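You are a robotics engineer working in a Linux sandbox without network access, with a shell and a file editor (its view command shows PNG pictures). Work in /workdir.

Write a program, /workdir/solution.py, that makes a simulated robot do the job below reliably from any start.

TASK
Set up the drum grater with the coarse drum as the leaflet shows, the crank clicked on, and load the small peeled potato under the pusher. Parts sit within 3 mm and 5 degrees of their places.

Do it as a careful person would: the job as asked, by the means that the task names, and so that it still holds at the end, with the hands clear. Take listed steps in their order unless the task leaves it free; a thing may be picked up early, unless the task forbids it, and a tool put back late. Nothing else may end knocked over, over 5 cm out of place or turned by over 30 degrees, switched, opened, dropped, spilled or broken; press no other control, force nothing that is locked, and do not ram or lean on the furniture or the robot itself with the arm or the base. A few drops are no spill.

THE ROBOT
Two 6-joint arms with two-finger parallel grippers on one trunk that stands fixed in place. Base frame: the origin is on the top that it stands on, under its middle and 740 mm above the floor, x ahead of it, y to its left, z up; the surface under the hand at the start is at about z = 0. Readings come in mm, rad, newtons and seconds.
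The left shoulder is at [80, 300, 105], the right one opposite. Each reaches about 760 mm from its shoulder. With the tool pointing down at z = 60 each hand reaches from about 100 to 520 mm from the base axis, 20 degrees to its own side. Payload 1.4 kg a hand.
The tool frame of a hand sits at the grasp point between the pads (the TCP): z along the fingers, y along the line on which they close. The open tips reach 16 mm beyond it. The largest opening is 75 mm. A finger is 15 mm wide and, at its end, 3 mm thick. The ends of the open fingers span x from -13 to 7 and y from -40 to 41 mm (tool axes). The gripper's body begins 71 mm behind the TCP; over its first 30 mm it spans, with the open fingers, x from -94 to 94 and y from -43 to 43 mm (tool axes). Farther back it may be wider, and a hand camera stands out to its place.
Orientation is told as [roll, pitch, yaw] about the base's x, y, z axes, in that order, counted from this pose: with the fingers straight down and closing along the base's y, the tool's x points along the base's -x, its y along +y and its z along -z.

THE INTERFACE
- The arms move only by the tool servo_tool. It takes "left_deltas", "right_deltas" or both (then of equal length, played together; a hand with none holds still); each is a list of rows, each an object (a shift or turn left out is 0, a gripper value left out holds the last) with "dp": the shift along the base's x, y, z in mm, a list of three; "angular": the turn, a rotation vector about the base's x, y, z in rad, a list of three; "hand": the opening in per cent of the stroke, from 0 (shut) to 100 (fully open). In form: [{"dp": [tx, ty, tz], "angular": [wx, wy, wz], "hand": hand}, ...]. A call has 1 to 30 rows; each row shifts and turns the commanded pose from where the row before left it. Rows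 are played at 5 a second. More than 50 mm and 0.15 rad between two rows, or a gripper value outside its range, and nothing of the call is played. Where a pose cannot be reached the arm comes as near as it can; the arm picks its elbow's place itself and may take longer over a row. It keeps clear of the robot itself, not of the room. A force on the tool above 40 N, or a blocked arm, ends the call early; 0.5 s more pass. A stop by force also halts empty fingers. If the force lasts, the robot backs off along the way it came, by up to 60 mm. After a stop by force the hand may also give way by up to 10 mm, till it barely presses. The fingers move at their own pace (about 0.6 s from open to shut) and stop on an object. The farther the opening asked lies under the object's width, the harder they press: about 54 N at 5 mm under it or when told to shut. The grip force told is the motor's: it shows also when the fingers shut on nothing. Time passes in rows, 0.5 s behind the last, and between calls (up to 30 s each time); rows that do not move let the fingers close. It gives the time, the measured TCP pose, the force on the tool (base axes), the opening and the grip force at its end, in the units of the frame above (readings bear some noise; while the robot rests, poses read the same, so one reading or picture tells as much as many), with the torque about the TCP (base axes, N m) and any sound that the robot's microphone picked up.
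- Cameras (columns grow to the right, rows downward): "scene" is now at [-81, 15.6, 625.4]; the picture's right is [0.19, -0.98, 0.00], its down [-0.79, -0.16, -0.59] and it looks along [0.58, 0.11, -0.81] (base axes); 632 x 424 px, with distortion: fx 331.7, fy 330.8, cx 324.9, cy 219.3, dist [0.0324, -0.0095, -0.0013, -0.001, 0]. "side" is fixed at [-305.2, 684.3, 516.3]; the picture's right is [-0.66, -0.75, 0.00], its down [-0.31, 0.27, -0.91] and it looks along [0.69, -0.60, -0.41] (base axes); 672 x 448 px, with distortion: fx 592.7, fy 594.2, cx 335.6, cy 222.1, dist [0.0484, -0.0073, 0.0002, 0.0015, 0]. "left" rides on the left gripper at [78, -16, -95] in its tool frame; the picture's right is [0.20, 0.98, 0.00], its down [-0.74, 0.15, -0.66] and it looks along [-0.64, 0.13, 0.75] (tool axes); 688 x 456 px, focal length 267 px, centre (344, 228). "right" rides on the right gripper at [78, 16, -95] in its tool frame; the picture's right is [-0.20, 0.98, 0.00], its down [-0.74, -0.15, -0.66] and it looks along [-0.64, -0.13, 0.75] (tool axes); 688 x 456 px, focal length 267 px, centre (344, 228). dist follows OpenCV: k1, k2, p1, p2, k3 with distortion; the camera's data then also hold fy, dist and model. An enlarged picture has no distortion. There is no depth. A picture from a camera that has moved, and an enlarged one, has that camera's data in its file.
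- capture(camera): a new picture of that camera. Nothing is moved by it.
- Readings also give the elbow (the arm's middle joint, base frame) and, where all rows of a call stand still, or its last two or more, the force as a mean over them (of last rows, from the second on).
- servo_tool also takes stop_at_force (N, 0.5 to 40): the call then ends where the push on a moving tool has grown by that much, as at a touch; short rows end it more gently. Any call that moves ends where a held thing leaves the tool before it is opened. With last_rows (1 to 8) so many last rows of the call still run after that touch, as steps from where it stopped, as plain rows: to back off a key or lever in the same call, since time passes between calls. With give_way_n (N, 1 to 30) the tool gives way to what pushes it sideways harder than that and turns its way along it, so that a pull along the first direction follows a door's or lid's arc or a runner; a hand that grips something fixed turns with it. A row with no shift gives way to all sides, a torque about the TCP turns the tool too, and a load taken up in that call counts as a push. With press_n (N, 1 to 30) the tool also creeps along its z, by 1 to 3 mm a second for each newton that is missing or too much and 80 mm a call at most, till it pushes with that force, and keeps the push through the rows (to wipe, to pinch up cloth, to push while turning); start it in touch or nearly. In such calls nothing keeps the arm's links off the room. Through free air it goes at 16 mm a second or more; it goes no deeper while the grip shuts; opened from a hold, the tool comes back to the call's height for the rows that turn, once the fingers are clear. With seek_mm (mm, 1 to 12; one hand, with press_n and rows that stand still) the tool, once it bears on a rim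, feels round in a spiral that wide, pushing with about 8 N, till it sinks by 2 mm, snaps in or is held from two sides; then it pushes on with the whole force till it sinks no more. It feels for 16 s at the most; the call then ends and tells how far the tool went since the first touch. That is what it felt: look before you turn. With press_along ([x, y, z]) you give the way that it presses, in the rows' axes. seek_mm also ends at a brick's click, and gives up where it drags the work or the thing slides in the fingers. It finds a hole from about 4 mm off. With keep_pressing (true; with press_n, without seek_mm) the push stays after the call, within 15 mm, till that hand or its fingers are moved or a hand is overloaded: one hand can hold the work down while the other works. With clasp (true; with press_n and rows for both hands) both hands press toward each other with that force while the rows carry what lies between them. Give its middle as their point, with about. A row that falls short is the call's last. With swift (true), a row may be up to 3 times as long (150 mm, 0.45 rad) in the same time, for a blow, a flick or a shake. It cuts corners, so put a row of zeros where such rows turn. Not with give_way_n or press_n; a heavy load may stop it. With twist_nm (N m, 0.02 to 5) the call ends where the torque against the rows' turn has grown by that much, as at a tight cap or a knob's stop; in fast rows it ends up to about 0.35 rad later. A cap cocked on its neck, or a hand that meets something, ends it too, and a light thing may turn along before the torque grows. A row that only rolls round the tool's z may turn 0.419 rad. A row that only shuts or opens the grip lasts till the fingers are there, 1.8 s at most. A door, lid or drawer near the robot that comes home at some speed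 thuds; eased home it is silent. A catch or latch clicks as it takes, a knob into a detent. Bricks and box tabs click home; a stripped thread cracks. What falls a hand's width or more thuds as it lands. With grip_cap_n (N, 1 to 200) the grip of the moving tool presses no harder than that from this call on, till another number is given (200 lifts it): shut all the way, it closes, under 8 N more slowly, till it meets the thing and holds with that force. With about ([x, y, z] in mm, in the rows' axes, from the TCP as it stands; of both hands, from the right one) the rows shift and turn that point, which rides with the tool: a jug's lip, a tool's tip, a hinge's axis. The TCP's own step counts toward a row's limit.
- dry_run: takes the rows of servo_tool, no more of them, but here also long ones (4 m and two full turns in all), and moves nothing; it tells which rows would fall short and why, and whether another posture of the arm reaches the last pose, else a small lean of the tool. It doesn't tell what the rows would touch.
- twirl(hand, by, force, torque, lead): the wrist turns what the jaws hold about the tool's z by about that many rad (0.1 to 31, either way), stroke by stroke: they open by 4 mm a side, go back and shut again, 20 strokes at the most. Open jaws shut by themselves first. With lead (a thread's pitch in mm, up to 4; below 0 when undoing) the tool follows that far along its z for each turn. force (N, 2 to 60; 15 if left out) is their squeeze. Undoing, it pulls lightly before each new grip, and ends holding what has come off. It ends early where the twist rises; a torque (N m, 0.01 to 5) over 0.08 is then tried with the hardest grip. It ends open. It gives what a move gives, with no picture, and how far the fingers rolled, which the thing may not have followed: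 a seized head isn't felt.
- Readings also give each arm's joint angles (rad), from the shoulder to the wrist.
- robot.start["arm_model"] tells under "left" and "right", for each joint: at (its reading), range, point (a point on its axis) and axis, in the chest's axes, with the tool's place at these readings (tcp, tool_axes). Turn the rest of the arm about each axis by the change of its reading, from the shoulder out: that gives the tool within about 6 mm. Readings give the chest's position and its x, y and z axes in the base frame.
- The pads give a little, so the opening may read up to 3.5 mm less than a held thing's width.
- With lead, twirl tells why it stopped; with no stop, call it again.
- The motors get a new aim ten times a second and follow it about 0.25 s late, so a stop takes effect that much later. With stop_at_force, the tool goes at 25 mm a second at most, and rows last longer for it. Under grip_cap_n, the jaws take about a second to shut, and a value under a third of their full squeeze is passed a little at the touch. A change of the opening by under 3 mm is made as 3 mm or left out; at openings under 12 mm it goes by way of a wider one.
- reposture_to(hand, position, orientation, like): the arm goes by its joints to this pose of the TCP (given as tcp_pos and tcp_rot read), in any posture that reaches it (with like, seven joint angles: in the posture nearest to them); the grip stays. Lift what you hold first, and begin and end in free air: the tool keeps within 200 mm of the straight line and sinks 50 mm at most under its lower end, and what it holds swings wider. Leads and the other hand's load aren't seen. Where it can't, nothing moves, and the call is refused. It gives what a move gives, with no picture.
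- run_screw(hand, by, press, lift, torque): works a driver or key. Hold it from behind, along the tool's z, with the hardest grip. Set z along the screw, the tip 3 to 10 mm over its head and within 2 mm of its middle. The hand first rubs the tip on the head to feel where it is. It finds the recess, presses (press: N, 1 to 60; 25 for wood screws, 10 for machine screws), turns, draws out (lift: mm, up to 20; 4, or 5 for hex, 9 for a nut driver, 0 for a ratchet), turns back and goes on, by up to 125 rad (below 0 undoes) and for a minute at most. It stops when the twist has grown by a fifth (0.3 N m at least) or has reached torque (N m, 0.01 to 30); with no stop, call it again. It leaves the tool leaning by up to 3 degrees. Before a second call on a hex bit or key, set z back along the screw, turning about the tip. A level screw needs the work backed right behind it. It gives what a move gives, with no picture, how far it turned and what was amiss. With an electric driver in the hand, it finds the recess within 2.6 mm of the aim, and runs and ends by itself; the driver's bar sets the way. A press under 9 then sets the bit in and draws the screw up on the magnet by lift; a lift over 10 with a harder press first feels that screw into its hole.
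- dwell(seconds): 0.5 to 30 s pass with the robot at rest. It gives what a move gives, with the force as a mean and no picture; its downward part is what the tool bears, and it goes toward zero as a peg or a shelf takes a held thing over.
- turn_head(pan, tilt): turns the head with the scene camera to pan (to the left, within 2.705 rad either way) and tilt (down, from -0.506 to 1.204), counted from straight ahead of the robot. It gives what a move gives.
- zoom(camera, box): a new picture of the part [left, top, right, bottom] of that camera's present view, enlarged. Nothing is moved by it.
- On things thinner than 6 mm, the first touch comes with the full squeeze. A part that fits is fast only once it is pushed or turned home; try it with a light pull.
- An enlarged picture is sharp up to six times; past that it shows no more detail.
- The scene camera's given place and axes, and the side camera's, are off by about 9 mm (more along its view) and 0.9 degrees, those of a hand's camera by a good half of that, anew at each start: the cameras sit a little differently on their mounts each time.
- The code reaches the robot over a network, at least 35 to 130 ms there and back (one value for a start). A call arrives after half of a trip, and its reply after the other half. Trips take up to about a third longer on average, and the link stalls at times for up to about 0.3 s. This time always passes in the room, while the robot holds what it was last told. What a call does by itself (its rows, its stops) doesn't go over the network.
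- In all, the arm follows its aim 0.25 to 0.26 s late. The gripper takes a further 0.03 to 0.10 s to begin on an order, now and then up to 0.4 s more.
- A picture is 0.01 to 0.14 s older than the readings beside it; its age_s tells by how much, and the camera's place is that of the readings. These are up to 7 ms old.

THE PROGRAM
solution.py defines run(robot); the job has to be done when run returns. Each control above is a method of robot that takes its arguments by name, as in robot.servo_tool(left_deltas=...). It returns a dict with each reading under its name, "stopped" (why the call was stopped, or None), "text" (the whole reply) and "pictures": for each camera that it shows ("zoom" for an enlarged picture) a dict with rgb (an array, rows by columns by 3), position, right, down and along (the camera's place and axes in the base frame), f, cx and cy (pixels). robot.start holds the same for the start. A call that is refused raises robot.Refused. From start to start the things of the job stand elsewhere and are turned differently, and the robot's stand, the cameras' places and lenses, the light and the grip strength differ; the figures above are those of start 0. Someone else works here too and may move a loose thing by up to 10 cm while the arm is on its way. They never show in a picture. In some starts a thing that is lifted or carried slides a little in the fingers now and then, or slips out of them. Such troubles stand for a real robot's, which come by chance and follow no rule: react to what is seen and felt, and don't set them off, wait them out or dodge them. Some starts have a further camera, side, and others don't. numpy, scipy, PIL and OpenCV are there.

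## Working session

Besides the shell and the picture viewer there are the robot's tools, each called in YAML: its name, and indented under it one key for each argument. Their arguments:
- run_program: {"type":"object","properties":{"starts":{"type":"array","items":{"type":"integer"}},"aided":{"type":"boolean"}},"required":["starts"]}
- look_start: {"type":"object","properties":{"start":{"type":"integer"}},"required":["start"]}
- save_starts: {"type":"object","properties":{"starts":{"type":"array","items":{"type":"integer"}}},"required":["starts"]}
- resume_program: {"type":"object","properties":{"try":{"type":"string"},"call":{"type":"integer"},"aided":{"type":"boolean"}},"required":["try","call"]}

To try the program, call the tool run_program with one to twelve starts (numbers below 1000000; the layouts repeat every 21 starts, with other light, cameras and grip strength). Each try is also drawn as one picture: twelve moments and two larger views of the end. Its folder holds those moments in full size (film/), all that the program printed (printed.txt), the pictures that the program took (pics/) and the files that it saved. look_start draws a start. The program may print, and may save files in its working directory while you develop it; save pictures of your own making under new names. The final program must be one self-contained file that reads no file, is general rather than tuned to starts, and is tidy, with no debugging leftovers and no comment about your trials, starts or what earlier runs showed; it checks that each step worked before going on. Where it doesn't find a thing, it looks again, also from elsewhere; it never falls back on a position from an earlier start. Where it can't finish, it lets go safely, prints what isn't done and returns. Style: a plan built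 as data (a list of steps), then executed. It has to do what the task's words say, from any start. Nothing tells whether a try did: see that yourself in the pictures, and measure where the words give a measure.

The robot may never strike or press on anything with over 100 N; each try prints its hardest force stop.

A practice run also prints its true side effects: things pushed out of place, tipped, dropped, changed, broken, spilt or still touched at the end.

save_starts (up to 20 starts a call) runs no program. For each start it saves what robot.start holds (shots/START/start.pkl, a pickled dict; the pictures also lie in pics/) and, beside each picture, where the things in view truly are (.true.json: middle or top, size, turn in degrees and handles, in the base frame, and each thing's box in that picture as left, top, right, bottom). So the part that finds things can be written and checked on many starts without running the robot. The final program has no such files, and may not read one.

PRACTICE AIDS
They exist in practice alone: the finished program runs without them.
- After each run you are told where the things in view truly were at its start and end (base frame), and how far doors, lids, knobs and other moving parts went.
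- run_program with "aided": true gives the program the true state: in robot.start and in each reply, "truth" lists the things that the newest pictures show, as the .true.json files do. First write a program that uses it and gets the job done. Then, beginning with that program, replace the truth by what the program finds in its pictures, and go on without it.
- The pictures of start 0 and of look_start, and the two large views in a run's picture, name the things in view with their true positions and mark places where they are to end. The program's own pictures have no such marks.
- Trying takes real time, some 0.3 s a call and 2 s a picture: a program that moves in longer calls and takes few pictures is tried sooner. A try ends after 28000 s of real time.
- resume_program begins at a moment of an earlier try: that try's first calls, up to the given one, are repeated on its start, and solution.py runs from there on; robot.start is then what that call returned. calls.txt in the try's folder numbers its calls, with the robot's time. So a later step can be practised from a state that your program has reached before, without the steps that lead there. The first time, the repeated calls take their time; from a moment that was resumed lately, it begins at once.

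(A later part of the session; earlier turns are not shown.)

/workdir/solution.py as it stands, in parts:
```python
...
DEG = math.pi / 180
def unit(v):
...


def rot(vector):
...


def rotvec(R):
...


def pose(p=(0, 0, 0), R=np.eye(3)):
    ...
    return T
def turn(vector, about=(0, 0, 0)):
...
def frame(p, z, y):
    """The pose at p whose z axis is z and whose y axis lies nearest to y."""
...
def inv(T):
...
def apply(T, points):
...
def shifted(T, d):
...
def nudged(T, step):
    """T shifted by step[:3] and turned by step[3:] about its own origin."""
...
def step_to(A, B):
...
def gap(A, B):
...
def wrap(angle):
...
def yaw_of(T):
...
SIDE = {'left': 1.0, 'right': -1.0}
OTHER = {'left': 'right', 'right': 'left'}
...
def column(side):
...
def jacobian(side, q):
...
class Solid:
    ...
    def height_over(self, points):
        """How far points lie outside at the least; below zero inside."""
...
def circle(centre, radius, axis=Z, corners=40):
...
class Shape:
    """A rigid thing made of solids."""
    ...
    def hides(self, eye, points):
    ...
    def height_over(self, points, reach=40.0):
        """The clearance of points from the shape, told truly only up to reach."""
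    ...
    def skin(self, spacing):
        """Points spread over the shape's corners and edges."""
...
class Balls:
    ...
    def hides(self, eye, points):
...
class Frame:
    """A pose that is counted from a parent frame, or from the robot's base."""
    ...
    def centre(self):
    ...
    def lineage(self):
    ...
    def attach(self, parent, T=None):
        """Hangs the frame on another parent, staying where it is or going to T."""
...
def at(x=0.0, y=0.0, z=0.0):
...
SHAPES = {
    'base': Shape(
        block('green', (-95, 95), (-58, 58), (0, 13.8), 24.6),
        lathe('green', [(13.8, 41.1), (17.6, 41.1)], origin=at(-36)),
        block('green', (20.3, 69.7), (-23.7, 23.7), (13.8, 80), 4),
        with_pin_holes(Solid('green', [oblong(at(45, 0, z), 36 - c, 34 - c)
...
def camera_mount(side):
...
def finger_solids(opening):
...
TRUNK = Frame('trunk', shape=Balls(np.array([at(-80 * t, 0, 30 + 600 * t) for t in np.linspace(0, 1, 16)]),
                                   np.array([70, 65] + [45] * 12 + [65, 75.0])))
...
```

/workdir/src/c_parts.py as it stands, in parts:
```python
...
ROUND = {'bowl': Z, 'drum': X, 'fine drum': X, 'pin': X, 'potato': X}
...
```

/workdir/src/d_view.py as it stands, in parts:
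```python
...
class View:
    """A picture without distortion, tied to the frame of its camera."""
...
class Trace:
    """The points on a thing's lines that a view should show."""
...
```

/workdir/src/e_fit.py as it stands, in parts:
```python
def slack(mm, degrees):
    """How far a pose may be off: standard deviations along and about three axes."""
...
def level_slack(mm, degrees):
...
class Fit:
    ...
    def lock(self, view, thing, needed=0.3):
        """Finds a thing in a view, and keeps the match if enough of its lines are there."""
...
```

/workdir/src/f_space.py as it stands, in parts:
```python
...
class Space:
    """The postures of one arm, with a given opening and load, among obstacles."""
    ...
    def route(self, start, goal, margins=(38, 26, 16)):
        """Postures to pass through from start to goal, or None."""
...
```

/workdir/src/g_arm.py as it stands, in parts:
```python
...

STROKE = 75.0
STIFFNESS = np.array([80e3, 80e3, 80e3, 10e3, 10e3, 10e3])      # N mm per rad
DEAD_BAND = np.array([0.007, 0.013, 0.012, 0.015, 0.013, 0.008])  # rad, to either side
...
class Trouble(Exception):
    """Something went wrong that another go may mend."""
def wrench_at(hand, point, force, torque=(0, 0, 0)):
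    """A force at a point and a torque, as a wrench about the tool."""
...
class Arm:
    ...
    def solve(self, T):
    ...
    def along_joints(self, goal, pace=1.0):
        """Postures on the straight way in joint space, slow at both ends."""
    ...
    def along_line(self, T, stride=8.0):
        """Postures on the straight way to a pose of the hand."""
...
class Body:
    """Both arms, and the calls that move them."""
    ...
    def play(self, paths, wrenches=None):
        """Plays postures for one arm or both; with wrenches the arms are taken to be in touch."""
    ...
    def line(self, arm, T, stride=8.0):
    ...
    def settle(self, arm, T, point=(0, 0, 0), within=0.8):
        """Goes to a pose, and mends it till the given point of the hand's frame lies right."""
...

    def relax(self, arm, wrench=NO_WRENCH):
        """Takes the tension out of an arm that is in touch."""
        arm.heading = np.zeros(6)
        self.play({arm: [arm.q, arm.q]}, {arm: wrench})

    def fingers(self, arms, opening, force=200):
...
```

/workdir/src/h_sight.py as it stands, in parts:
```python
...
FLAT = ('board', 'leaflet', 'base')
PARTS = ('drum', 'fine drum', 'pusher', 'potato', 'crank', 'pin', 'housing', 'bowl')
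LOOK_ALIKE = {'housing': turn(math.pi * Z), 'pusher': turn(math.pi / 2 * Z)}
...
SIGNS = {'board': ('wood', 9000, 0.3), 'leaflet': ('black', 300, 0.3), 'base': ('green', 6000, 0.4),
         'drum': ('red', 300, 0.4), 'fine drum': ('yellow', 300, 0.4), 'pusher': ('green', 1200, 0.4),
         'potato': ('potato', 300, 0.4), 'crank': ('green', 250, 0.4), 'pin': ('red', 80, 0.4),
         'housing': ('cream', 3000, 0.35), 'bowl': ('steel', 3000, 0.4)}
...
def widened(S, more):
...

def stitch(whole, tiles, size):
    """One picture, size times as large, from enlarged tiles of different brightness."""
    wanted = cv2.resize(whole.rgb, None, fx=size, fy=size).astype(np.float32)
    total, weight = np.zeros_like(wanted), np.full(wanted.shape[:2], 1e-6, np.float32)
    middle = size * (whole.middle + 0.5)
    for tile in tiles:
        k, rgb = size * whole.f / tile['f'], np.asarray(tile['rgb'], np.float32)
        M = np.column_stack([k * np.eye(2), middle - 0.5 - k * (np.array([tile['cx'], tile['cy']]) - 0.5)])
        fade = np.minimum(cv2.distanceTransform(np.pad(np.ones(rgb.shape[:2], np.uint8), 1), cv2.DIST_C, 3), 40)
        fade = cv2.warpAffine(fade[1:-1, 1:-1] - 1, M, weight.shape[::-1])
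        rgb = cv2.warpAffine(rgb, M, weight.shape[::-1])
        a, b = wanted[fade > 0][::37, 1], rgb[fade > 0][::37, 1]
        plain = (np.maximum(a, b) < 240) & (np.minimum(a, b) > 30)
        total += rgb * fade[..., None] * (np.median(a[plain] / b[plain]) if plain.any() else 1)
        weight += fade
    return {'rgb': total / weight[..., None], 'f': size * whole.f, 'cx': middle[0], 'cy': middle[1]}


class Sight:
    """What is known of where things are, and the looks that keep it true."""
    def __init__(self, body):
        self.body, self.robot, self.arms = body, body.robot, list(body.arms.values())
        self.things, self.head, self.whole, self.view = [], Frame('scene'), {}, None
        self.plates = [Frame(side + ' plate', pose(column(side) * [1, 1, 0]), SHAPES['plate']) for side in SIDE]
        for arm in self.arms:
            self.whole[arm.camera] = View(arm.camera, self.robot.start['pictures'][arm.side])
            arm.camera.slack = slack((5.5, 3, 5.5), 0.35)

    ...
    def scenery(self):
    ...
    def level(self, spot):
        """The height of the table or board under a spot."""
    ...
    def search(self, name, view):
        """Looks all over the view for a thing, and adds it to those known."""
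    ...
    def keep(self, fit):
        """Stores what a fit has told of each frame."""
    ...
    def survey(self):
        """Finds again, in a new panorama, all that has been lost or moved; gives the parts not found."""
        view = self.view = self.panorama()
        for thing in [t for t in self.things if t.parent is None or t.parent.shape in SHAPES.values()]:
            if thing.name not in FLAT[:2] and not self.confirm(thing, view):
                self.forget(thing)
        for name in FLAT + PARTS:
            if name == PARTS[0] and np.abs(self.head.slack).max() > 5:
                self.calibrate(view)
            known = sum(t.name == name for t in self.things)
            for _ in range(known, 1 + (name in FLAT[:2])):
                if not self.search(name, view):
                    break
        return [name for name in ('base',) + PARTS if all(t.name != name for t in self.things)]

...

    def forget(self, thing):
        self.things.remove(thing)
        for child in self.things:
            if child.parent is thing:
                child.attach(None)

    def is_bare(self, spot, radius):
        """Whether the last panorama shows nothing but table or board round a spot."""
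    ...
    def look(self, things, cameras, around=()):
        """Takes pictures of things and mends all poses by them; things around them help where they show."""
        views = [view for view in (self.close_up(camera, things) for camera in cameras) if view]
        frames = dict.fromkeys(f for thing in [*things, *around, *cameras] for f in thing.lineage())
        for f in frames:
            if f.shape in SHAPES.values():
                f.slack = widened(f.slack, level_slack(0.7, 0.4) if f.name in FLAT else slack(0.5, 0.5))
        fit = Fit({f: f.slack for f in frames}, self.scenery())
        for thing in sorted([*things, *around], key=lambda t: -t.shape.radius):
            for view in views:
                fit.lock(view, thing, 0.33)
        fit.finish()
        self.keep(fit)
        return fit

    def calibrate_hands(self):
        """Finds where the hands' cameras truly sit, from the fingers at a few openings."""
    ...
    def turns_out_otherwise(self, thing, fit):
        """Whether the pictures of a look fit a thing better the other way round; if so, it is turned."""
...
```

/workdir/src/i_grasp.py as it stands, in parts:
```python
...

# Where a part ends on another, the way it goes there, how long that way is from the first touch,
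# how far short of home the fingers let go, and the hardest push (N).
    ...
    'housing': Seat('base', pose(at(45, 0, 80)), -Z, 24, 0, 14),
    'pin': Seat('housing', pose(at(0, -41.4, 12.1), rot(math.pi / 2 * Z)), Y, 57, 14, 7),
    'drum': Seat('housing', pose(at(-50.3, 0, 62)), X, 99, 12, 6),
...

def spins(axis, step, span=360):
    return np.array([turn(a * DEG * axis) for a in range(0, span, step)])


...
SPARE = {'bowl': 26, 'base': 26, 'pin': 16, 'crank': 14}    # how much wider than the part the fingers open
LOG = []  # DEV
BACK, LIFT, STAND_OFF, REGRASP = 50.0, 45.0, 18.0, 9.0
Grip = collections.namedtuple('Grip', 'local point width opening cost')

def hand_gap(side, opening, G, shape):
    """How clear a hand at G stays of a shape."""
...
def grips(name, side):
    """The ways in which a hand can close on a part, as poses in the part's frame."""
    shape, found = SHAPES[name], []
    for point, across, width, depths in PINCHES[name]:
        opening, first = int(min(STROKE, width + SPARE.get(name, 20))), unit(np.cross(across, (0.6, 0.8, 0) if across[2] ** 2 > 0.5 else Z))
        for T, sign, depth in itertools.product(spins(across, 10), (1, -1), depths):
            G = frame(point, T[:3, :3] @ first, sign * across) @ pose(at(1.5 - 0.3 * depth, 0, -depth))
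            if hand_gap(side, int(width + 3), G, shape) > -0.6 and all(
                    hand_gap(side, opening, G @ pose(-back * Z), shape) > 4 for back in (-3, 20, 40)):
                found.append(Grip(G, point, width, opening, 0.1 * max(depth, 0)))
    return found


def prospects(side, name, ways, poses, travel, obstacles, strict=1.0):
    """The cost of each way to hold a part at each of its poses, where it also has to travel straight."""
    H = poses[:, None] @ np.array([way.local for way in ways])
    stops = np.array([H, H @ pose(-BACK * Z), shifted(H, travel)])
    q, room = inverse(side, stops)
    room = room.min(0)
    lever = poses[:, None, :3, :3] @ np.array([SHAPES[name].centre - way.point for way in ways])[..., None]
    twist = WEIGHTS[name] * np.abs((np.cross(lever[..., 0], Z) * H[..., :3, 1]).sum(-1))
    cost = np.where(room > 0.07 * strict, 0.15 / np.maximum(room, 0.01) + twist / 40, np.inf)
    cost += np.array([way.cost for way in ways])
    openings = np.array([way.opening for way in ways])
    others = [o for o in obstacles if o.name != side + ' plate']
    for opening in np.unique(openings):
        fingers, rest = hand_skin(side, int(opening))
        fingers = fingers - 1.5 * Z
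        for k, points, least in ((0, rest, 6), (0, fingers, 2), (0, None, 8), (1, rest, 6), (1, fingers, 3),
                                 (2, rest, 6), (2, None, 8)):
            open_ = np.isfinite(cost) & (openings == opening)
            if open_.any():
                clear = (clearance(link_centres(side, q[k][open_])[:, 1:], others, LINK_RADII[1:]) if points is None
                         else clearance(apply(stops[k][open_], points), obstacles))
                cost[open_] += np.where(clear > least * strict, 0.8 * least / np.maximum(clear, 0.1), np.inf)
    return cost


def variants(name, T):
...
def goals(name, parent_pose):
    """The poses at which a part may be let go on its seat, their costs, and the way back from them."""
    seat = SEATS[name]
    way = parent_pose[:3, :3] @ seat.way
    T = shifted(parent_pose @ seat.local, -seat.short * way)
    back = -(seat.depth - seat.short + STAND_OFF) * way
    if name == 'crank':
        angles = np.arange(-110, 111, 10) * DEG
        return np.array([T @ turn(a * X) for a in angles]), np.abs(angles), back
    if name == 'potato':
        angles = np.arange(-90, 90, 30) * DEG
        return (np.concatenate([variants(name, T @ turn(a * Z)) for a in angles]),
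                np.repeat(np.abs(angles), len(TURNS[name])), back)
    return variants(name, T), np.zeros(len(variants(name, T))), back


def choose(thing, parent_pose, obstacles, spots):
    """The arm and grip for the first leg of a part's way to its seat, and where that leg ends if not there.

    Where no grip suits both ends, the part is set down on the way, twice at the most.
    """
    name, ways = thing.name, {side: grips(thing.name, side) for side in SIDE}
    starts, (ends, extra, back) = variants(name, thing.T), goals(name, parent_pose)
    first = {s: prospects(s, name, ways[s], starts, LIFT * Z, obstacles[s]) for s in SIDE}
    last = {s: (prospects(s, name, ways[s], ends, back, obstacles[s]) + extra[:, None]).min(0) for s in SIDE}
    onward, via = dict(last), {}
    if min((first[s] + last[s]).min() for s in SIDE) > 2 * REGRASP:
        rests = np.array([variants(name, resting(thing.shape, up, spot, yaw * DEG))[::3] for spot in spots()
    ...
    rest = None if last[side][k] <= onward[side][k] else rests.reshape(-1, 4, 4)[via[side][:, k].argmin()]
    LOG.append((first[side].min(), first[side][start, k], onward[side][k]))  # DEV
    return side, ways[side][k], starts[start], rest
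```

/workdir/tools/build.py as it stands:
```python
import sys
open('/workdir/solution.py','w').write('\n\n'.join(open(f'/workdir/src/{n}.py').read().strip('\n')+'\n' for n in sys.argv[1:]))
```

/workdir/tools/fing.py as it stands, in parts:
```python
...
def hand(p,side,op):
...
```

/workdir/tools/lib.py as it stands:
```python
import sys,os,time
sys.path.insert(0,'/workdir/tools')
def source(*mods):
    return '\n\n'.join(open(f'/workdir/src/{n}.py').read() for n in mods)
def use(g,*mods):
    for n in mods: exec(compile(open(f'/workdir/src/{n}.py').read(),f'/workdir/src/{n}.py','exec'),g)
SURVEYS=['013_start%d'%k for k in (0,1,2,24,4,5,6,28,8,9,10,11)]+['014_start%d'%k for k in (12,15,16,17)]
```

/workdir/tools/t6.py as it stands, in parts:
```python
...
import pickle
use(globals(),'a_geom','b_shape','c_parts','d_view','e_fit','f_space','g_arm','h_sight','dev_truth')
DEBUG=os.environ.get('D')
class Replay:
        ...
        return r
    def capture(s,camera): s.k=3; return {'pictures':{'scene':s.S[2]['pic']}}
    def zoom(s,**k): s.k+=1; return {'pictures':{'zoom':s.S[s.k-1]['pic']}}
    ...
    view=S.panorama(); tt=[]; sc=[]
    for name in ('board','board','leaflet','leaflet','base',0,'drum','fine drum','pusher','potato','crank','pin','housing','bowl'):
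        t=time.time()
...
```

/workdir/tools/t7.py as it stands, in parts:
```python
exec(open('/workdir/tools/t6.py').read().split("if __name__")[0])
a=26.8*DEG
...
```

```bash
cd /workdir && sed -i 's/Y, 57, 14, 7)/Y, 57, 24, 7)/' src/i_grasp.py && export OMP_NUM_THREADS=1; (V=1 python tools/t8.py 0,1,2,24 280 | grep -A1 -E "^   pin|^[0-9]" | grep -v -E "bowl|^--" > /tmp/o1 &  V=1 python tools/t8.py 8,9,12,16 280 | grep -A1 -E "^   pin|^[0-9]"| grep -v -E "bowl|^--"; wait; cat /tmp/o1)
```

```text
   pin  right [9. 0. 0.] w18 z[ 0.2  0.  -1. ] x[-1.   0.  -0.2] room 0.51 cost [ 1.8  1.8 15.6]
        rest at [120. 150.   7.] left [9. 0. 0.] w18 z[ 0.2 -0.1 -1. ] x[ 0.9 -0.3  0.2] room 0.33 cost [2.2 2.5 1.9]
8 280.0 -136 bow l1.9 hou l2.1 >r2.0 pin r1.8 >l4.3 dru l3.9 cra r6.2 pot r3.9 pus r2.8
   pin  left [9. 0. 0.] w18 z[ 0.5 -0.1 -0.9] x[0.9 0.  0.5] room 0.29 cost [2.3 2.3 2.1]
        -> z[ 0.2 -0.9 -0.5] x[1.  0.2 0.1] room 0.26 extra 0.0 0.4s
9 280.0 26 bow l1.9 hou r2.0 pin l4.5 dru l4.8 cra r5.9 pot l4.3 pus r2.7
   pin  right [9. 0. 0.] w18 z[ 0.4  0.  -0.9] x[-0.9  0.  -0.4] room 0.40 cost [ 2.   2.4 15.9]
        rest at [120. 150.   7.] left [9. 0. 0.] w18 z[ 0.2 -0.1 -1. ] x[ 0.9 -0.3  0.2] room 0.33 cost [2.3 2.5 1.9]
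12 280.0 -133 bow l1.9 hou l1.8 >r2.7 pin r2.4 >l4.3 dru l3.9 cra r6.5 pot r3.9 pus r4.0
   pin  right [9. 0. 0.] w18 z[ 0.2 -0.  -1. ] x[-1.   0.  -0.2] room 0.51 cost [ 2.2  2.2 16.1]
        rest at [120. 150.   7.] left [9. 0. 0.] w18 z[ 0.2 -0.1 -1. ] x[ 0.9 -0.3  0.2] room 0.33 cost [2.3 2.5 1.9]
16 280.0 -129 bow l1.9 hou l1.9 pin r2.2 >l4.3 dru l3.9 cra r6.2 pot r3.8 pus r5.3
   pin  left [9. 0. 0.] w18 z[ 0.6 -0.1 -0.8] x[0.8 0.2 0.6] room 0.42 cost [2.1 2.2 2.1]
        -> z[ 0.2 -0.9 -0.5] x[1.  0.2 0.1] room 0.25 extra 0.0 1.0s
0 280.0 32 bow l1.9 hou r1.9 pin l4.4 dru l4.8 cra r7.1 pot l4.4 pus r2.8
   pin  right [9. 0. 0.] w18 z[ 0.2  0.  -1. ] x[-1.   0.  -0.2] room 0.49 cost [ 2.   2.1 15.8]
        rest at [120. 150.   7.] left [9. 0. 0.] w18 z[ 0.2 -0.1 -1. ] x[ 0.9 -0.3  0.2] room 0.33 cost [2.3 2.5 1.9]
1 280.0 -126 bow l1.9 hou r2.0 pin r2.1 >l4.4 dru l3.8 cra r6.5 pot r3.8 pus r2.8
   pin  right [9. 0. 0.] w18 z[ 0.5  0.1 -0.9] x[ 0.9 -0.   0.5] room 0.29 cost [1.9 2.3 2.6]
        -> z[ 0.2  0.9 -0.5] x[ 1.  -0.2  0.1] room 0.19 extra 0.0 0.5s
2 280.0 22 bow l1.9 hou l2.0 pin r4.9 dru l5.5 cra r6.1 pot l4.4 pus r2.8
   pin  right [9. 0. 0.] w18 z[ 0.2  0.  -1. ] x[-1.  -0.  -0.2] room 0.50 cost [ 1.8  1.8 16. ]
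        rest at [120. 150.   7.] left [9. 0. 0.] w18 z[ 0.2 -0.1 -1. ] x[ 0.9 -0.3  0.2] room 0.33 cost [2.3 2.5 1.9]
24 280.0 -125 bow l1.8 hou r2.0 pin r1.8 >l4.4 dru l3.9 cra r6.3 pot r3.7 pus r2.9
```

```bash
cd /workdir && python - <<'EOF'
s=open('src/i_grasp.py').read()
a=s.index("# Where a part ends"); b=s.index("def spins(")
s=s[:a]+'''# Where a part ends on another and the way it goes there; how far from home it is clear of the other,
# first touches it, and is let go; its point that touches first; and the hardest push while it is held (N).
Seat = collections.namedtuple('Seat', 'on local way clear touch short lead push')
SEATS = {
    'bowl': Seat('base', pose(at(-36, 0, 13.8)), -Z, 8, 4, 0, at(), 3),
    'housing': Seat('base', pose(at(45, 0, 80)), -Z, 24, 24, 0, at(), 14),
    'pin': Seat('housing', pose(at(0, -41.4, 12.1), rot(math.pi / 2 * Z)), Y, 57, 57, 18, at(74), 6),
    'drum': Seat('housing', pose(at(-50.3, 0, 62)), X, 99, 76, 12, at(84), 6),
    'crank': Seat('housing', pose(at(41, 0, 62)), -X, 16, 16, 0, at(), 4),
    'potato': Seat('housing', pose(at(0, 0, 109)), -Z, 68, 62, 58, at(), 2),
    'pusher': Seat('housing', pose(at(0, 0, 129.5)), -Z, 27, 27, 0, at(), 3),
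}


'''+s[b:]
s=s.replace("BACK, LIFT, STAND_OFF, REGRASP = 50.0, 45.0, 18.0, 9.0\nGrip = collections.namedtuple('Grip', 'local point width opening cost')",
"""# Where the fingertips push a part home, and their opening.
PUSHES = {'pin': (at(), 0), 'drum': (at(), 49), 'crank': (at(24), 0), 'housing': (at(z=156), 47), 'pusher': (at(z=74), 0)}
LIFT, STAND_OFF, REGRASP = 45.0, 18.0, 9.0
# A hand's pose in a part's frame, with how far behind it the hand is well clear of the part.
Grip = collections.namedtuple('Grip', 'local point width opening back cost')""")
s=s.replace("""                found.append(Grip(G, point, width, opening, 0.1 * max(depth, 0)))
    return found
""","""                x, y, z = apply(inv(G), shape.skin(6)).T
                nearest = (z + np.maximum(0, -x - 4))[(x < 20) & (np.abs(y) < opening / 2 + 20)].min()
                found.append(Grip(G, point, width, opening, max(48, 34 - nearest), 0.1 * max(depth, 0)))
    return found


@functools.lru_cache(maxsize=None)
def pushes(name, side):
    \"\"\"The ways in which the fingertips can bear on a part to push it home.\"\"\"
    (point, opening), seat = PUSHES[name], SEATS[name]
    way, found = seat.way @ seat.local[:3, :3], []
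    straight = frame(at(), way, Y)
    rolls = spins(Z, {'crank': 15, 'housing': 90, 'pusher': 15}.get(name, 360))
    corners = Shape(*finger_solids(opening)).corners
    for roll, ahead, aside in itertools.product(rolls, range(-30, 61, 10), range(-45, 46, 15) if opening == 0 else [0]):
        G = straight @ roll @ turn(-ahead * DEG * Y) @ turn(aside * DEG * X)
        placed = apply(G, corners)
        leading = placed[placed @ way > (placed @ way).max() - 0.5]
        G = shifted(G, point - (leading.min(0) + leading.max(0)) / 2)
        if all(hand_gap(side, opening, shifted(G, -back * way), SHAPES[name]) > 0.6 * back for back in (2, 8)):
            found.append(Grip(G, point, opening, opening, 40, 5 * (1 - G[:3, 2] @ way)))
    return found
""")
s=s.replace("H @ pose(-BACK * Z)","H @ np.array([pose(-way.back * Z) for way in ways])")
s=s.replace("back = -(seat.depth - seat.short + STAND_OFF) * way","back = -(seat.clear - seat.short + STAND_OFF) * way")
open('src/i_grasp.py','w').write(s)

s=open('src/g_arm.py').read()
s=s.replace('''    def relax(self''','''    def advance(self, arm, goal, way, lead, limit, blend):
        """Feels its way along a line toward a pose, pushing harder while it sticks; gives how far short it ends.

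        lead is the point of the hand's frame that pushes, limit(distance) the hardest push at a
        distance from the goal, and blend(distance) how much of its drift off the line is mended.
        """
        force, stuck = 0.0, 0
        while stuck < 2:
            tip = apply(arm.hand.T, lead)
            left = way @ (apply(goal, lead) - tip)
            if left < 0.4:
                break
            stride = min(left + 0.5, 3.5 if force or left < 10 else 6)
            drift = step_to(arm.hand.T @ pose(lead), shifted(goal, -left * way) @ pose(lead))
            T = shifted(nudged(arm.hand.T @ pose(lead), blend(left) * drift), stride * way) @ pose(-lead)
            self.play({arm: arm.along_line(T, 3)}, {arm: wrench_at(T, apply(T, lead), force * way)})
            moved = way @ (apply(arm.hand.T, lead) - tip)
            LOG.append('%.1f/%.0f/%.0f' % (left, force, -arm.force @ way))  # DEV
            stuck = stuck + 1 if moved < 0.25 * stride and force >= limit(left) else 0
            if moved < 0.4 * stride:
                force += max(1.0, 0.35 * force)
            elif moved > 1.1 * stride:
                force = max(0.0, 0.6 * force - 0.5)
            force = min(force, limit(left))
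        return way @ (apply(goal, lead) - apply(arm.hand.T, lead))

    def drag(self, arm, poses, wrench, free, most):
        """Leads a thing that drags through poses, pulling along the free axes as much as it lags."""
        wrench = wrench.copy()
        for T in poses:
            self.play({arm: arm.along_line(T, 6)}, {arm: wrench})
            J = jacobian(arm.side, arm.q)
            give = (J / STIFFNESS @ J.T)[np.ix_(free, free)]
            lag = step_to(arm.hand.T, T)[free]
            wrench[free] = np.clip(wrench[free] + 0.5 * np.linalg.solve(give, lag), -most, most)
            LOG.append(str(np.round(lag * [1, 1, 57][:len(lag)])) + str(np.round(wrench[free])))  # DEV

    def relax(self''')
s=s.replace("STROKE = 75.0\n","LOG = []  # DEV\nSTROKE = 75.0\n")
open('src/g_arm.py','w').write(s)
s=open('src/i_grasp.py').read()
s=s.replace("LOG = []  # DEV\n","").replace("LOG.append((first[side].min(), first[side][start, k], onward[side][k]))","LOG.append(np.round((first[side].min(), first[side][start, k], onward[side][k]), 1))")
open('src/i_grasp.py','w').write(s)

s=open('src/h_sight.py').read()
s=s.replace("self.whole[arm.camera] = View(arm.camera, self.robot.start['pictures'][arm.side])","self.whole[arm.camera] = View(arm.camera, self.robot.capture(camera=arm.side)['pictures'][arm.side])")
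s=s.replace("""                f.slack = widened(f.slack, level_slack(0.7, 0.4) if f.name in FLAT else slack(0.5, 0.5))
""","""                loosen(f, level_slack(0.7, 0.4) if f.name in FLAT else slack(0.5, 0.5))
""")
s=s.replace('''def stitch(''','''def loosen(thing, more, about=None):
    """Adds to a thing's slack, with turns about a point of its parent's frame; turns that don't show are left out."""
    more = more.copy()
    if about is not None:
        more[:3] += np.cross(more[3:].T, thing.local[:3, 3] - about).T
    thing.slack = widened(thing.slack, more)
    if thing.name in ROUND:
        axis = thing.local[:3, :3] @ ROUND[thing.name]
        thing.slack[3:] -= (np.eye(3) if thing.name == 'potato' else np.outer(axis, axis)) @ thing.slack[3:]


def stitch(''')
s=s.replace("""                if not self.search(name, view):
                    break
""","""                if not self.is_seated(name, view) and not self.search(name, view):
                    break
""")
s=s.replace('''    def forget(self''','''    def is_seated(self, name, view):
        """Whether a lost part is on or near its seat; if so, it is known again."""
        parents = [t for t in self.things if name in SEATS and t.name == SEATS[name].on and (t.parent or t.name == 'base')]
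        if not parents or name == 'potato':
            return False
        seat = SEATS[name]
        thing = Frame(name, shifted(seat.local, -0.5 * seat.short * seat.way), SHAPES[name], parents[0])
        loosen(thing, slack(1 + (3 + 0.5 * seat.short) * np.abs(seat.way), (40, 2, 2) if name == 'crank' else 2))
        fit = Fit({thing: thing.slack}, self.scenery())
        if fit.lock(view, thing, SIGNS[name][2] + 0.05):
            self.keep(fit)
            self.things.append(thing)
        return bool(fit.pairs)

    def forget(self''')
s=s.replace("PARTS = ('drum', 'fine drum', 'pusher', 'potato', 'crank', 'pin', 'housing', 'bowl')","PARTS = ('fine drum', 'housing', 'bowl', 'drum', 'pusher', 'potato', 'crank', 'pin')")
open('src/h_sight.py','w').write(s)
s=open('tools/t6.py').read()
s=s.replace("def capture(s,camera): s.k=3; return {'pictures':{'scene':s.S[2]['pic']}}","def capture(s,camera): s.k=3; return {'pictures':dict(s.start['pictures'],scene=s.S[2]['pic'])}")
s=s.replace("'h_sight','dev_truth'","'h_sight','i_grasp','dev_truth'").replace("'drum','fine drum','pusher','potato','crank','pin','housing','bowl')","*PARTS)")
open('tools/t6.py','w').write(s)
EOF
cat > src/j_job.py <<'EOF'
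# ----------------------------------------------------------------------------
# Skills
# ----------------------------------------------------------------------------

# Postures that keep the right arm out of the head's view; the second bares what the first hides.
PARKED = np.array([[-1.65, -0.1, 1.55, 1.3, 0, 0], [-2.35, 0.25, 1.25, 1.4, 0, 0]])
SQUEEZE = {'potato': 5}
BASE_YAW = -90 * DEG            # the drum's side to the left, the crank's to the right, the pin's to the robot
BASE_REACH = (255, 320)         # how far ahead both hands get at all sides of the grater
SLIDING = slack((3, 1.2, 3), (2.5, 5, 2.5))


def miss(thing):
    """How far a part is from its seat: along its way, across it, and in angle."""
    seat = SEATS[thing.name]
    off = apply(seat.local, thing.shape.centre) - apply(thing.local, thing.shape.centre)
    along, R = off @ seat.way, seat.local[:3, :3].T @ thing.local[:3, :3]
    if thing.name in ROUND:
        angle = math.acos(min(1, ROUND[thing.name] @ R @ ROUND[thing.name]))
    else:
        angle = min(np.linalg.norm(rotvec(R @ T[:3, :3])) for T in variants(thing.name, np.eye(4)))
    return along, np.linalg.norm(off - along * seat.way), angle


class Job:
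    def __init__(self, robot):
        self.body = Body(robot)
        self.sight, self.arms = Sight(self.body), self.body.arms
        self.grips = {}

    # Moving about

    def obstacles(self, arm, *apart):
        other = self.arms[OTHER[arm.side]]
        things = self.sight.things + self.sight.plates + [TRUNK, other.hand, other.links]
        return [t for t in things if t is not arm.held and t not in apart]

    def travel(self, arm, q):
        load = apply(arm.held.local, arm.held.shape.skin(14)) if arm.held else np.zeros((0, 3))
        path = Space(arm.side, arm.opening, self.obstacles(arm), load).route(arm.q, q)
        if path is None:
            raise Trouble('the %s arm finds no free way' % arm.side)
        for posture in path:
            self.body.play({arm: arm.along_joints(posture)})

    def park(self, *arms, posture=0):
        for arm in arms:
            q = PARKED[posture] * (-SIDE[arm.side], 1, 1, 1, 1, 1)
            if np.abs(q - arm.q).max() > 0.1:
                self.travel(arm, q)

    def unfold(self):
        """Raises both hands clear of whatever lies under them, and swings them aside."""
        paths = {}
        for arm in self.arms.values():
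            H = arm.hand.T
            across = np.cross(Z, unit((H[:3, 3] - column(arm.side)) * [1, 1, 0]))
            if H[2, 3] < 200:
                paths[arm] = arm.along_line(nudged(H, np.concatenate([(220 - H[2, 3]) * Z, -0.45 * across])), 14)
        if paths:
            self.body.play(paths)
        self.body.play({arm: arm.along_joints(PARKED[0] * (-SIDE[side], 1, 1, 1, 1, 1))
                        for side, arm in self.arms.items()})
        self.sight.calibrate_hands()

    def take_stock(self, wanted):
        """Looks over the whole table, a second time with the arms elsewhere if a wanted thing is missing."""
        for posture in range(len(PARKED)):
            self.park(*self.arms.values(), posture=posture)
            if not set(self.sight.survey()) & set(wanted):
                break
        self.park(*self.arms.values())

    # Looking

    def see(self, things, arm):
        """Looks at things from a hand and from the head, and makes sure that they are where they were."""
        around = [t for t in self.sight.things if t not in things
                  and (t.name in ('board', 'base') or t.parent and t.parent is not arm.hand and t.name != 'potato')]
        if np.linalg.norm(arm.hand.slack[:3], 2) > 5:
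            self.sight.look([*things, *around], [arm.camera])
        fit = self.sight.look(things, [arm.camera, self.sight.head], around)
        for thing in things:
            if all(seen is not thing for _, seen in fit.pairs):
                raise Trouble('the %s is not where it was' % thing.name)
        return fit

    # Handling

    def reach(self, arm, thing, grip, within=1.0):
        """Brings the fingers to their places on a thing, by eye."""
        self.body.fingers([arm], grip.opening, 20)
        self.travel(arm, arm.solve(thing.T @ grip.local @ pose(-grip.back * Z)))
        self.grips[arm] = grip
        if self.sight.turns_out_otherwise(thing, self.see([thing], arm)):
            raise Trouble('the %s lies the other way round' % thing.name)
        for back in (grip.back - 12, 0, 0):
            T = thing.T @ grip.local @ pose(-back * Z)
            if gap(arm.hand.T, T)[0] < within:
                break
            self.body.settle(arm, T, within=within)
            self.see([thing], arm)

    def close_on(self, arm, thing, grip, force):
        self.body.fingers([arm], 0, force)
        if not grip.width - 5 < arm.opening < grip.width + 4:
            raise Trouble('the fingers did not close on the %s' % thing.name)

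    def pick(self, arm, thing, grip):
        self.reach(arm, thing, grip)
        self.close_on(arm, thing, grip, SQUEEZE.get(thing.name, 200))
        thing.attach(arm.hand)
        thing.slack, arm.held = np.zeros((6, 6)), thing
        self.body.line(arm, shifted(arm.hand.T, LIFT * Z), 5)
        self.check_hold(arm)

    def check_hold(self, arm, *others):
        """Looks how the part lies in the fingers, for it may have slid."""
        loosen(arm.held, SLIDING, at())
        return self.see([arm.held, *others], arm)

    def let_go(self, arm, parent=None):
        thing, grip = arm.held, self.grips[arm]
        arm.held = None
        self.body.relax(arm)
        self.body.fingers([arm], grip.opening, 20)
        if thing:
            thing.attach(parent)
            thing.slack = np.zeros((6, 6))
            loosen(thing, slack(2, 2.5))
        self.withdraw(arm)

    def withdraw(self, arm):
        grip = self.grips.pop(arm)
        self.body.line(arm, arm.hand.T @ pose(-grip.back * Z), 6)

    def as_held(self, arm):
        return self.grips[arm]._replace(local=inv(arm.held.local))

    def put_down(self, arm, T):
        """Sets the held part down at T."""
        thing = arm.held
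        self.travel(arm, arm.solve(shifted(T, LIFT * Z) @ inv(thing.local)))
        self.check_hold(arm)
        self.body.settle(arm, shifted(T, 7 * Z) @ inv(thing.local), within=1.5)
        lead = apply(thing.local, thing.shape.centre)
        self.body.advance(arm, shifted(T, -7 * Z) @ inv(thing.local), -Z, lead, lambda left: 2, lambda left: 0.5)
        self.let_go(arm)
        loosen(thing, level_slack(5, 8))
        self.see([thing], arm)

    def free_spots(self, thing):
        """A few places, far apart, where a thing can be set down."""
        radius, spots = np.linalg.norm(np.sort(thing.shape.half)[1:]) + 8, []
        others = [t for t in self.sight.things + self.sight.plates + [TRUNK] if t is not thing and t.name != 'board']
        grid = [at(x, y) for x in range(110, 440, 25) for y in range(-480, 481, 25)]
        grid = np.array([spot + self.sight.level(spot) * Z for spot in grid])
        room = np.min([t.shape.height_over(apply(inv(t.T), grid + 15 * Z), 200) for t in others], 0)
        for spot in grid[np.argsort(-np.minimum(room, 120) + 0.1 * np.abs(grid[:, 1]))][:(room > radius).sum()]:
            if len(spots) < 5 and all(np.linalg.norm(spot - s) > 130 for s in spots) and self.sight.is_bare(spot, radius):
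                spots.append(spot)
        low = apply(thing.T, thing.shape.corners)[:, 2].min()
        if thing.name == 'housing' and thing.T[2, 2] > 0.99:
            spots.append(at(*thing.centre[:2], self.sight.level(thing.centre)))
        return spots

    def fetch(self, name):
        """Gets a part into a hand in such a way that it can go to its seat; gives the arm."""
        for _ in range(4):
            thing, parent = self.sight[name], self.sight[SEATS[name].on]
            obstacles = {side: self.obstacles(arm, thing) for side, arm in self.arms.items()}
            side, grip, start, rest = choose(thing, parent.T, obstacles, lambda: self.free_spots(thing))
            arm = self.arms[side]
            thing.attach(None, start)
            self.pick(arm, thing, grip)
            if rest is None:
                return arm
            self.put_down(arm, rest)
            self.park(arm)
        raise Trouble('no grip on the %s leads to its place' % name)

    def insert(self, arm):
        """Brings the held part before its seat, lines it up by eye and feels it in; gives how far short it ends."""
        thing = arm.held
        seat, parent = SEATS[thing.name], self.sight[SEATS[thing.name].on]
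        ends, extra, back = goals(thing.name, parent.T)
        cost = prospects(arm.side, thing.name, [self.as_held(arm)], ends, back, self.obstacles(arm), 0.3)[:, 0] + extra
        if not np.isfinite(cost.min()):
            raise Trouble('the %s lies askew in the fingers' % thing.name)
        end = inv(parent.T) @ ends[cost.argmin()]

        def hand_at(distance):
            return parent.T @ shifted(end, (seat.short - distance) * seat.way) @ inv(thing.local)

        def lead():
            return apply(thing.local, seat.lead)

        self.travel(arm, arm.solve(hand_at(seat.clear + STAND_OFF)))
        self.check_hold(arm, parent)
        for attempt in range(3):
            for distance in (10, 5, 5, 5):
                self.body.settle(arm, hand_at(seat.touch + distance), lead(), 0.6)
                self.see([thing, parent], arm)
                T = hand_at(seat.touch + distance)
                off = np.linalg.norm(np.cross(apply(T, lead()) - apply(arm.hand.T, lead()), parent.T[:3, :3] @ seat.way))
                LOG.append('off %.1f %.1f' % (off, gap(T, arm.hand.T)[1] / DEG))  # DEV
                if distance < 10 and off < 0.8 and gap(T, arm.hand.T)[1] < 1.5 * DEG:
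                    break
            over = 0 if seat.short else 5
            entry = seat.touch - seat.short + over
            left = self.body.advance(arm, hand_at(seat.short - over), parent.T[:3, :3] @ seat.way, lead(),
                                     lambda d: min(3, seat.push) if d > entry - 5 else seat.push,
                                     lambda d: 1.0 if d > entry else 0.3) - over
            LOG.append('left %.1f' % left)  # DEV
            if left < max(4, 0.5 * (seat.touch - seat.short)):
                return left
            self.body.line(arm, shifted(arm.hand.T, -10 * parent.T[:3, :3] @ seat.way), 4)
            self.check_hold(arm, parent)
        raise Trouble('the %s does not go in' % thing.name)

    def bear_on(self, thing, sides=SIDE):
        """Brings the fingertips of a hand just before the place where a part is pushed home; gives the arm."""
        seat, poses = SEATS[thing.name], variants(thing.name, thing.T)
        way = thing.parent.T[:3, :3] @ seat.way
        travel = max(0, miss(thing)[0]) * way
        costs = {side: prospects(side, thing.name, pushes(thing.name, side), poses, travel,
                                 self.obstacles(self.arms[side], thing)) for side in sides}
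        side = min(sides, key=lambda s: costs[s].min())
        if not np.isfinite(costs[side].min()):
            raise Trouble('no hand can push on the %s' % thing.name)
        start, k = np.unravel_index(costs[side].argmin(), costs[side].shape)
        thing.attach(thing.parent, poses[start])
        grip = pushes(thing.name, side)[k]
        self.reach(self.arms[side], thing, grip._replace(local=shifted(grip.local, -5 * way @ thing.T[:3, :3])))
        return self.arms[side]

    def push(self, arm, thing, force):
        """Pushes a part along its way till it goes no farther; gives how far the fingertips went after the touch."""
        way = thing.parent.T[:3, :3] @ SEATS[thing.name].way
        lead = apply(inv(arm.hand.T), apply(thing.T, self.grips[arm].point) - 5 * way)
        length = 5 + max(0, miss(thing)[0]) + 8
        return length - 5 - self.body.advance(arm, shifted(arm.hand.T, length * way), way, lead,
                                              lambda d: force, lambda d: 0.7)

    def stop_pushing(self, arm, thing):
        way = thing.parent.T[:3, :3] @ SEATS[thing.name].way
        self.body.relax(arm)
        self.body.line(arm, shifted(arm.hand.T, -5 * way), 3)
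        self.withdraw(arm)

    def inspect(self, arm, thing, travel=0.0):
        """Looks where a part has got to on its seat."""
        seat = SEATS[thing.name]
        thing.local = shifted(thing.local, travel * seat.way)
        loosen(thing, slack(0.5 + 2.5 * np.abs(seat.way), 1))
        self.see([thing, thing.parent], arm)
        LOG.append('miss %.1f %.1f %.1f' % (miss(thing)[0], miss(thing)[1], miss(thing)[2] / DEG))  # DEV
        return miss(thing)

    # The steps

    def base_way(self, base):
        """Poses through which the base can slide and turn to stand well for the work."""
        others = [t for t in self.sight.things + self.sight.plates + [TRUNK] if base not in t.lineage()]
        here, yaw = base.T[:3, 3], yaw_of(base.T)
        rim = base.shape.solids[0].corners[:24] * (1, 1, 0)
        rim = np.concatenate([np.linspace(rim, np.roll(rim, 1, 0), 7).reshape(-1, 3)[::2] + h * Z for h in (5, 30)])

        def room(poses):
            points = apply(np.array(poses), rim).reshape(-1, 3)
            return np.min([t.shape.height_over(apply(inv(t.T), points)) for t in others], 0).reshape(len(poses), -1).min(1)

        def leg(a, b, yaw_a, yaw_b):
            count = int(max(np.linalg.norm(b - a) / 9, abs(yaw_b - yaw_a) / (9 * DEG))) + 1
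            return [pose(a + t * (b - a), rot((yaw_a + t * (yaw_b - yaw_a)) * Z)) for t in np.arange(1, count + 1) / count]

        grid = here + np.array([at(x, y) for x in range(-120, 121, 8) for y in range(-104, 105, 8)])
        free = room([pose(spot, rot(BASE_YAW * Z)) for spot in grid])
        cost = (np.abs(grid[:, 0] - np.clip(grid[:, 0], *BASE_REACH)) + 3 * np.maximum(0, 22 - free)
                + 0.15 * np.linalg.norm(grid - here, axis=1) + np.where(free > 6, 0, 1e3))
        there, swing = grid[cost.argmin()], wrap(BASE_YAW - yaw)
        if abs(swing) < 12 * DEG and np.linalg.norm(there - here) < 28:
            return []
        best, least = None, room([base.T])[0] - 1
        for pivot in grid[np.argsort(np.linalg.norm(grid - here, axis=1) + np.linalg.norm(grid - there, axis=1))][:400:3]:
            for end in (yaw + swing, yaw + swing - math.copysign(2 * math.pi, swing))[:1 + (abs(swing) > 2.4)]:
                turning = leg(pivot, pivot, yaw, end)
                way = leg(here, pivot, yaw, yaw) + turning + leg(pivot, there, end, end)
                worth = min(room(turning).min(), 16) - 0.12 * len(way)
                if (best is None or worth > best[0]) and room(way).min() > min(least, 5):
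                    best = worth, way
        if best is None:
            raise Trouble('there is no room to turn the base')
        return best[1]

    def set_base(self):
        """Slides the base round by its post, most of its weight taken off."""
        base = self.sight['base']
        for _ in range(5):
            way, choices = self.base_way(base), []
            if not way:
                return
            for side, arm in self.arms.items():
                ways = [g for g in grips('base', side) if g.local[2, 2] < -0.75]
                cost = prospects(side, 'base', ways, np.array([base.T] + way), at(), self.obstacles(arm, base))
                for grip, along in zip(ways, cost.T):
                    count = int(np.cumprod(np.isfinite(along)).sum())
                    choices.append((count - 0.5 * along[:count].max(initial=0), count, side, grip))
            _, count, side, grip = max(choices, key=lambda choice: choice[0])
            if count < 2:
                raise Trouble('no hand can take the base by its post')
            arm = self.arms[side]
            self.reach(arm, base, grip, 2)
            self.close_on(arm, base, grip, 200)
            held = inv(base.T) @ arm.hand.T
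            lift = wrench_at(arm.hand.T, apply(base.T, at(35)), 7 * Z)
            try:
                self.body.drag(arm, [T @ held for T in way[:count - 1] + way[count - 2:count - 1]],
                               lift * (1, 1, 1, 0, 0, 0), [0, 1, 5], np.array([12, 12, 1200]))
            finally:
                T = arm.hand.T @ inv(held)
                base.local = pose(T[:3, 3] * (1, 1, 0), rot(yaw_of(T) * Z))
                loosen(base, level_slack(4, 4))
            self.let_go(arm)
            self.see([base], arm)
            self.park(arm)
        raise Trouble('the base does not come round')

    def fit(self, name):
        """Puts a part on its seat."""
        arm = self.fetch(name)
        thing, seat = arm.held, SEATS[name]
        self.insert(arm)
        self.let_go(arm, self.sight[seat.on])
        if name == 'potato':
            thing.local = pose(seat.local[:3, 3], thing.local[:3, :3])
        else:
            self.inspect(arm, thing)
        self.park(arm)

    def push_home(self, name, force):
        thing = self.sight[name]
        arm = self.bear_on(thing)
        travel = self.push(arm, thing, force)
        self.stop_pushing(arm, thing)
        self.inspect(arm, thing, min(travel, miss(thing)[0]))
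        self.park(arm)
EOF
cat > src/dev_log.py <<'EOF'
import time, traceback, pickle
class Talk:
    def __init__(s,robot): s.r=robot; s.start=robot.start; s.Refused=robot.Refused; s.n=0; s.truth={t['name']:t for t in robot.start.get('truth',[])}; s.t=0
    def __getattr__(s,name):
        def f(**k):
            r=getattr(s.r,name)(**k); s.n+=1; s.t=r.get('time_s',s.t)
            odd=[l for l in r['text'].split('\n') if l and not l.startswith(('time_s','left_','right_','chest','head pan','truth')) and 'joints allow' not in l]
            if odd and name not in('capture','zoom'): LOG.append('<<%d %s>>'%(s.n,' | '.join(odd)[:300]))
            for t in r.get('truth',[]): s.truth[t['name']]=t
            return r
        return f
FILE=open('log.txt','w'); T0=time.time(); TALK=[None]; DEPTH=[0]; COUNT=[0]
def flush():
    if LOG: FILE.write('  '*DEPTH[0]+'. '+' '.join(map(str,LOG))+'\n'); LOG.clear(); FILE.flush()
def say(*a):
    flush(); FILE.write('  '*DEPTH[0]+'[%d %.0fs %.0fr] '%(TALK[0].n,TALK[0].t,time.time()-T0)+' '.join(map(str,a))+'\n'); FILE.flush()
def brief(x):
    if isinstance(x,Arm): return x.side
    if isinstance(x,Frame): return x.name
    if isinstance(x,Grip): return 'grip(%s w%d back%d)'%(np.round(x.point),x.width,x.back)
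    if isinstance(x,(str,int,float)): return str(x)
    return ''
def traced(cls,name):
    f=getattr(cls,name)
    def g(self,*a,**k):
        say(name,*map(brief,a)); DEPTH[0]+=1
        try: return f(self,*a,**k)
        except Trouble as e: say('TROUBLE',e); raise
        finally: flush(); DEPTH[0]-=1
    setattr(cls,name,g)
for n in 'take_stock pick put_down insert bear_on push set_base fit push_home let_go swing click recover brace'.split():
    if hasattr(Job,n): traced(Job,n)
def draw(view,things,scenery,tag):
    im=np.clip(view.rgb,0,255).astype(np.uint8)[...,::-1].copy()
    for t,ok in things:
        for p in Trace(view,t,scenery,260).pixels: cv2.circle(im,tuple(np.rint(p*16).astype(int).tolist()),10,(255,0,255) if ok else (0,255,255),-1,cv2.LINE_AA,4)
    cv2.imwrite('v%03d_%s.jpg'%(COUNT[0],tag),im,[cv2.IMWRITE_JPEG_QUALITY,88])
_look=Sight.look
def look(self,things,cameras,around=()):
    COUNT[0]+=1; before={f:f.T for f in [*things,*cameras]}
    views=[]; cu=self.close_up
    def close_up(c,t):
        v=cu(c,t)
        if v: views.append(v)
        return v
    self.close_up=close_up
    try: fit=_look(self,things,cameras,around)
    finally: del self.close_up
    out=[]
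    for v in views:
        draw(v,[(t,(v,t) in fit.pairs) for t in [*things,*around]],self.scenery(),v.camera.name)
        out.append(v.camera.name[0]+':'+','.join('%s%d'%(t.name[:3],100*s) for (w,t),s in fit.support.items() if w is v))
    c=cameras[0]
    moved=['%s %.1f/%.1f'%(t.name[:3],np.linalg.norm(apply(inv(before[c])@before[t],t.shape.centre)-apply(inv(c.T)@t.T,t.shape.centre)),gap(inv(before[c])@before[t],inv(c.T)@t.T)[1]/DEG) for t in things[:2]]
    say('look',COUNT[0],*out,'|',*moved)
    pickle.dump(dict(call=TALK[0].n,things=[(t.name,t.T,t.parent and t.parent.name) for t in self.things],arms={a.side:(a.q,a.opening,a.camera.T,a.offset) for a in self.arms},head=self.head.T),open('state%03d.pkl'%COUNT[0],'wb'))
    return fit
Sight.look=look
_survey=Sight.survey
def survey(self):
    r=_survey(self); COUNT[0]+=1; draw(self.view,[(t,1) for t in self.things],self.scenery(),'survey'); say('survey',COUNT[0],'missing',r,[(t.name[:3],np.round(t.centre).astype(int).tolist()) for t in self.things if t.name not in FLAT[:2]])
    return r
Sight.survey=survey
EOF
cat > src/dev_r1.py <<'EOF'
def run(robot):
    TALK[0]=robot=Talk(robot)
    try:
        job=Job(robot); job.unfold()
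        say('mounts',[np.round(step_to(camera_mount(a.side),a.camera.local)*[1,1,1,57,57,57],1) for a in job.arms.values()])
        job.take_stock(['base',*SEATS])
        job.set_base()
        job.fit('bowl'); job.fit('housing'); job.fit('pin'); job.push_home('pin',7); job.fit('drum'); job.push_home('drum',7)
    except Exception:
        say(traceback.format_exc()); print(traceback.format_exc()[-600:])
    say('end')
EOF
cat > tools/b.sh <<'EOF'
#!/bin/sh
cd /workdir; python tools/build.py a_geom b_shape c_parts d_view e_fit f_space g_arm h_sight i_grasp j_job "$@"; python -m pyflakes solution.py 2>/dev/null | head; python -m py_compile solution.py
EOF
chmod +x tools/b.sh; tools/b.sh dev_log dev_r1
export OMP_NUM_THREADS=1; cd tools; python t6.py 013_start0 013_start11 & python t6.py 013_start8 013_start6; wait
```

```text
013_start0 housing 0 (tilt 0/0) pusher 0 (tilt 0/0) base 0 (tilt 0/0) pin 87 (tilt 23/70) crank -89 (tilt 89/90)
013_start8 housing 75 (tilt 89/90) pusher 177 (tilt 15/17) base 0 (tilt 0/0) pin 87 (tilt 20/70) crank -89 (tilt 89/90)Traceback (most recent call last):
  File "/workdir/tools/t6.py", line 48, in <module>
    pickle.dump([(f.name,f.T) for f in S.things],open('view/things_%s.pkl'%run.split('start')[1],'wb'))
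                                                 ~~~~^^^^^^^^^^^^^^^^^^^^^^^^^^^^^^^^^^^^^^^^^^^^^^^^^
FileNotFoundError: [Errno 2] No such file or directory: 'view/things_0.pkl'
Traceback (most recent call last):
  File "/workdir/tools/t6.py", line 48, in <module>
    pickle.dump([(f.name,f.T) for f in S.things],open('view/things_%s.pkl'%run.split('start')[1],'wb'))
                                                 ~~~~^^^^^^^^^^^^^^^^^^^^^^^^^^^^^^^^^^^^^^^^^^^^^^^^^
FileNotFoundError: [Errno 2] No such file or directory: 'view/things_8.pkl'
```

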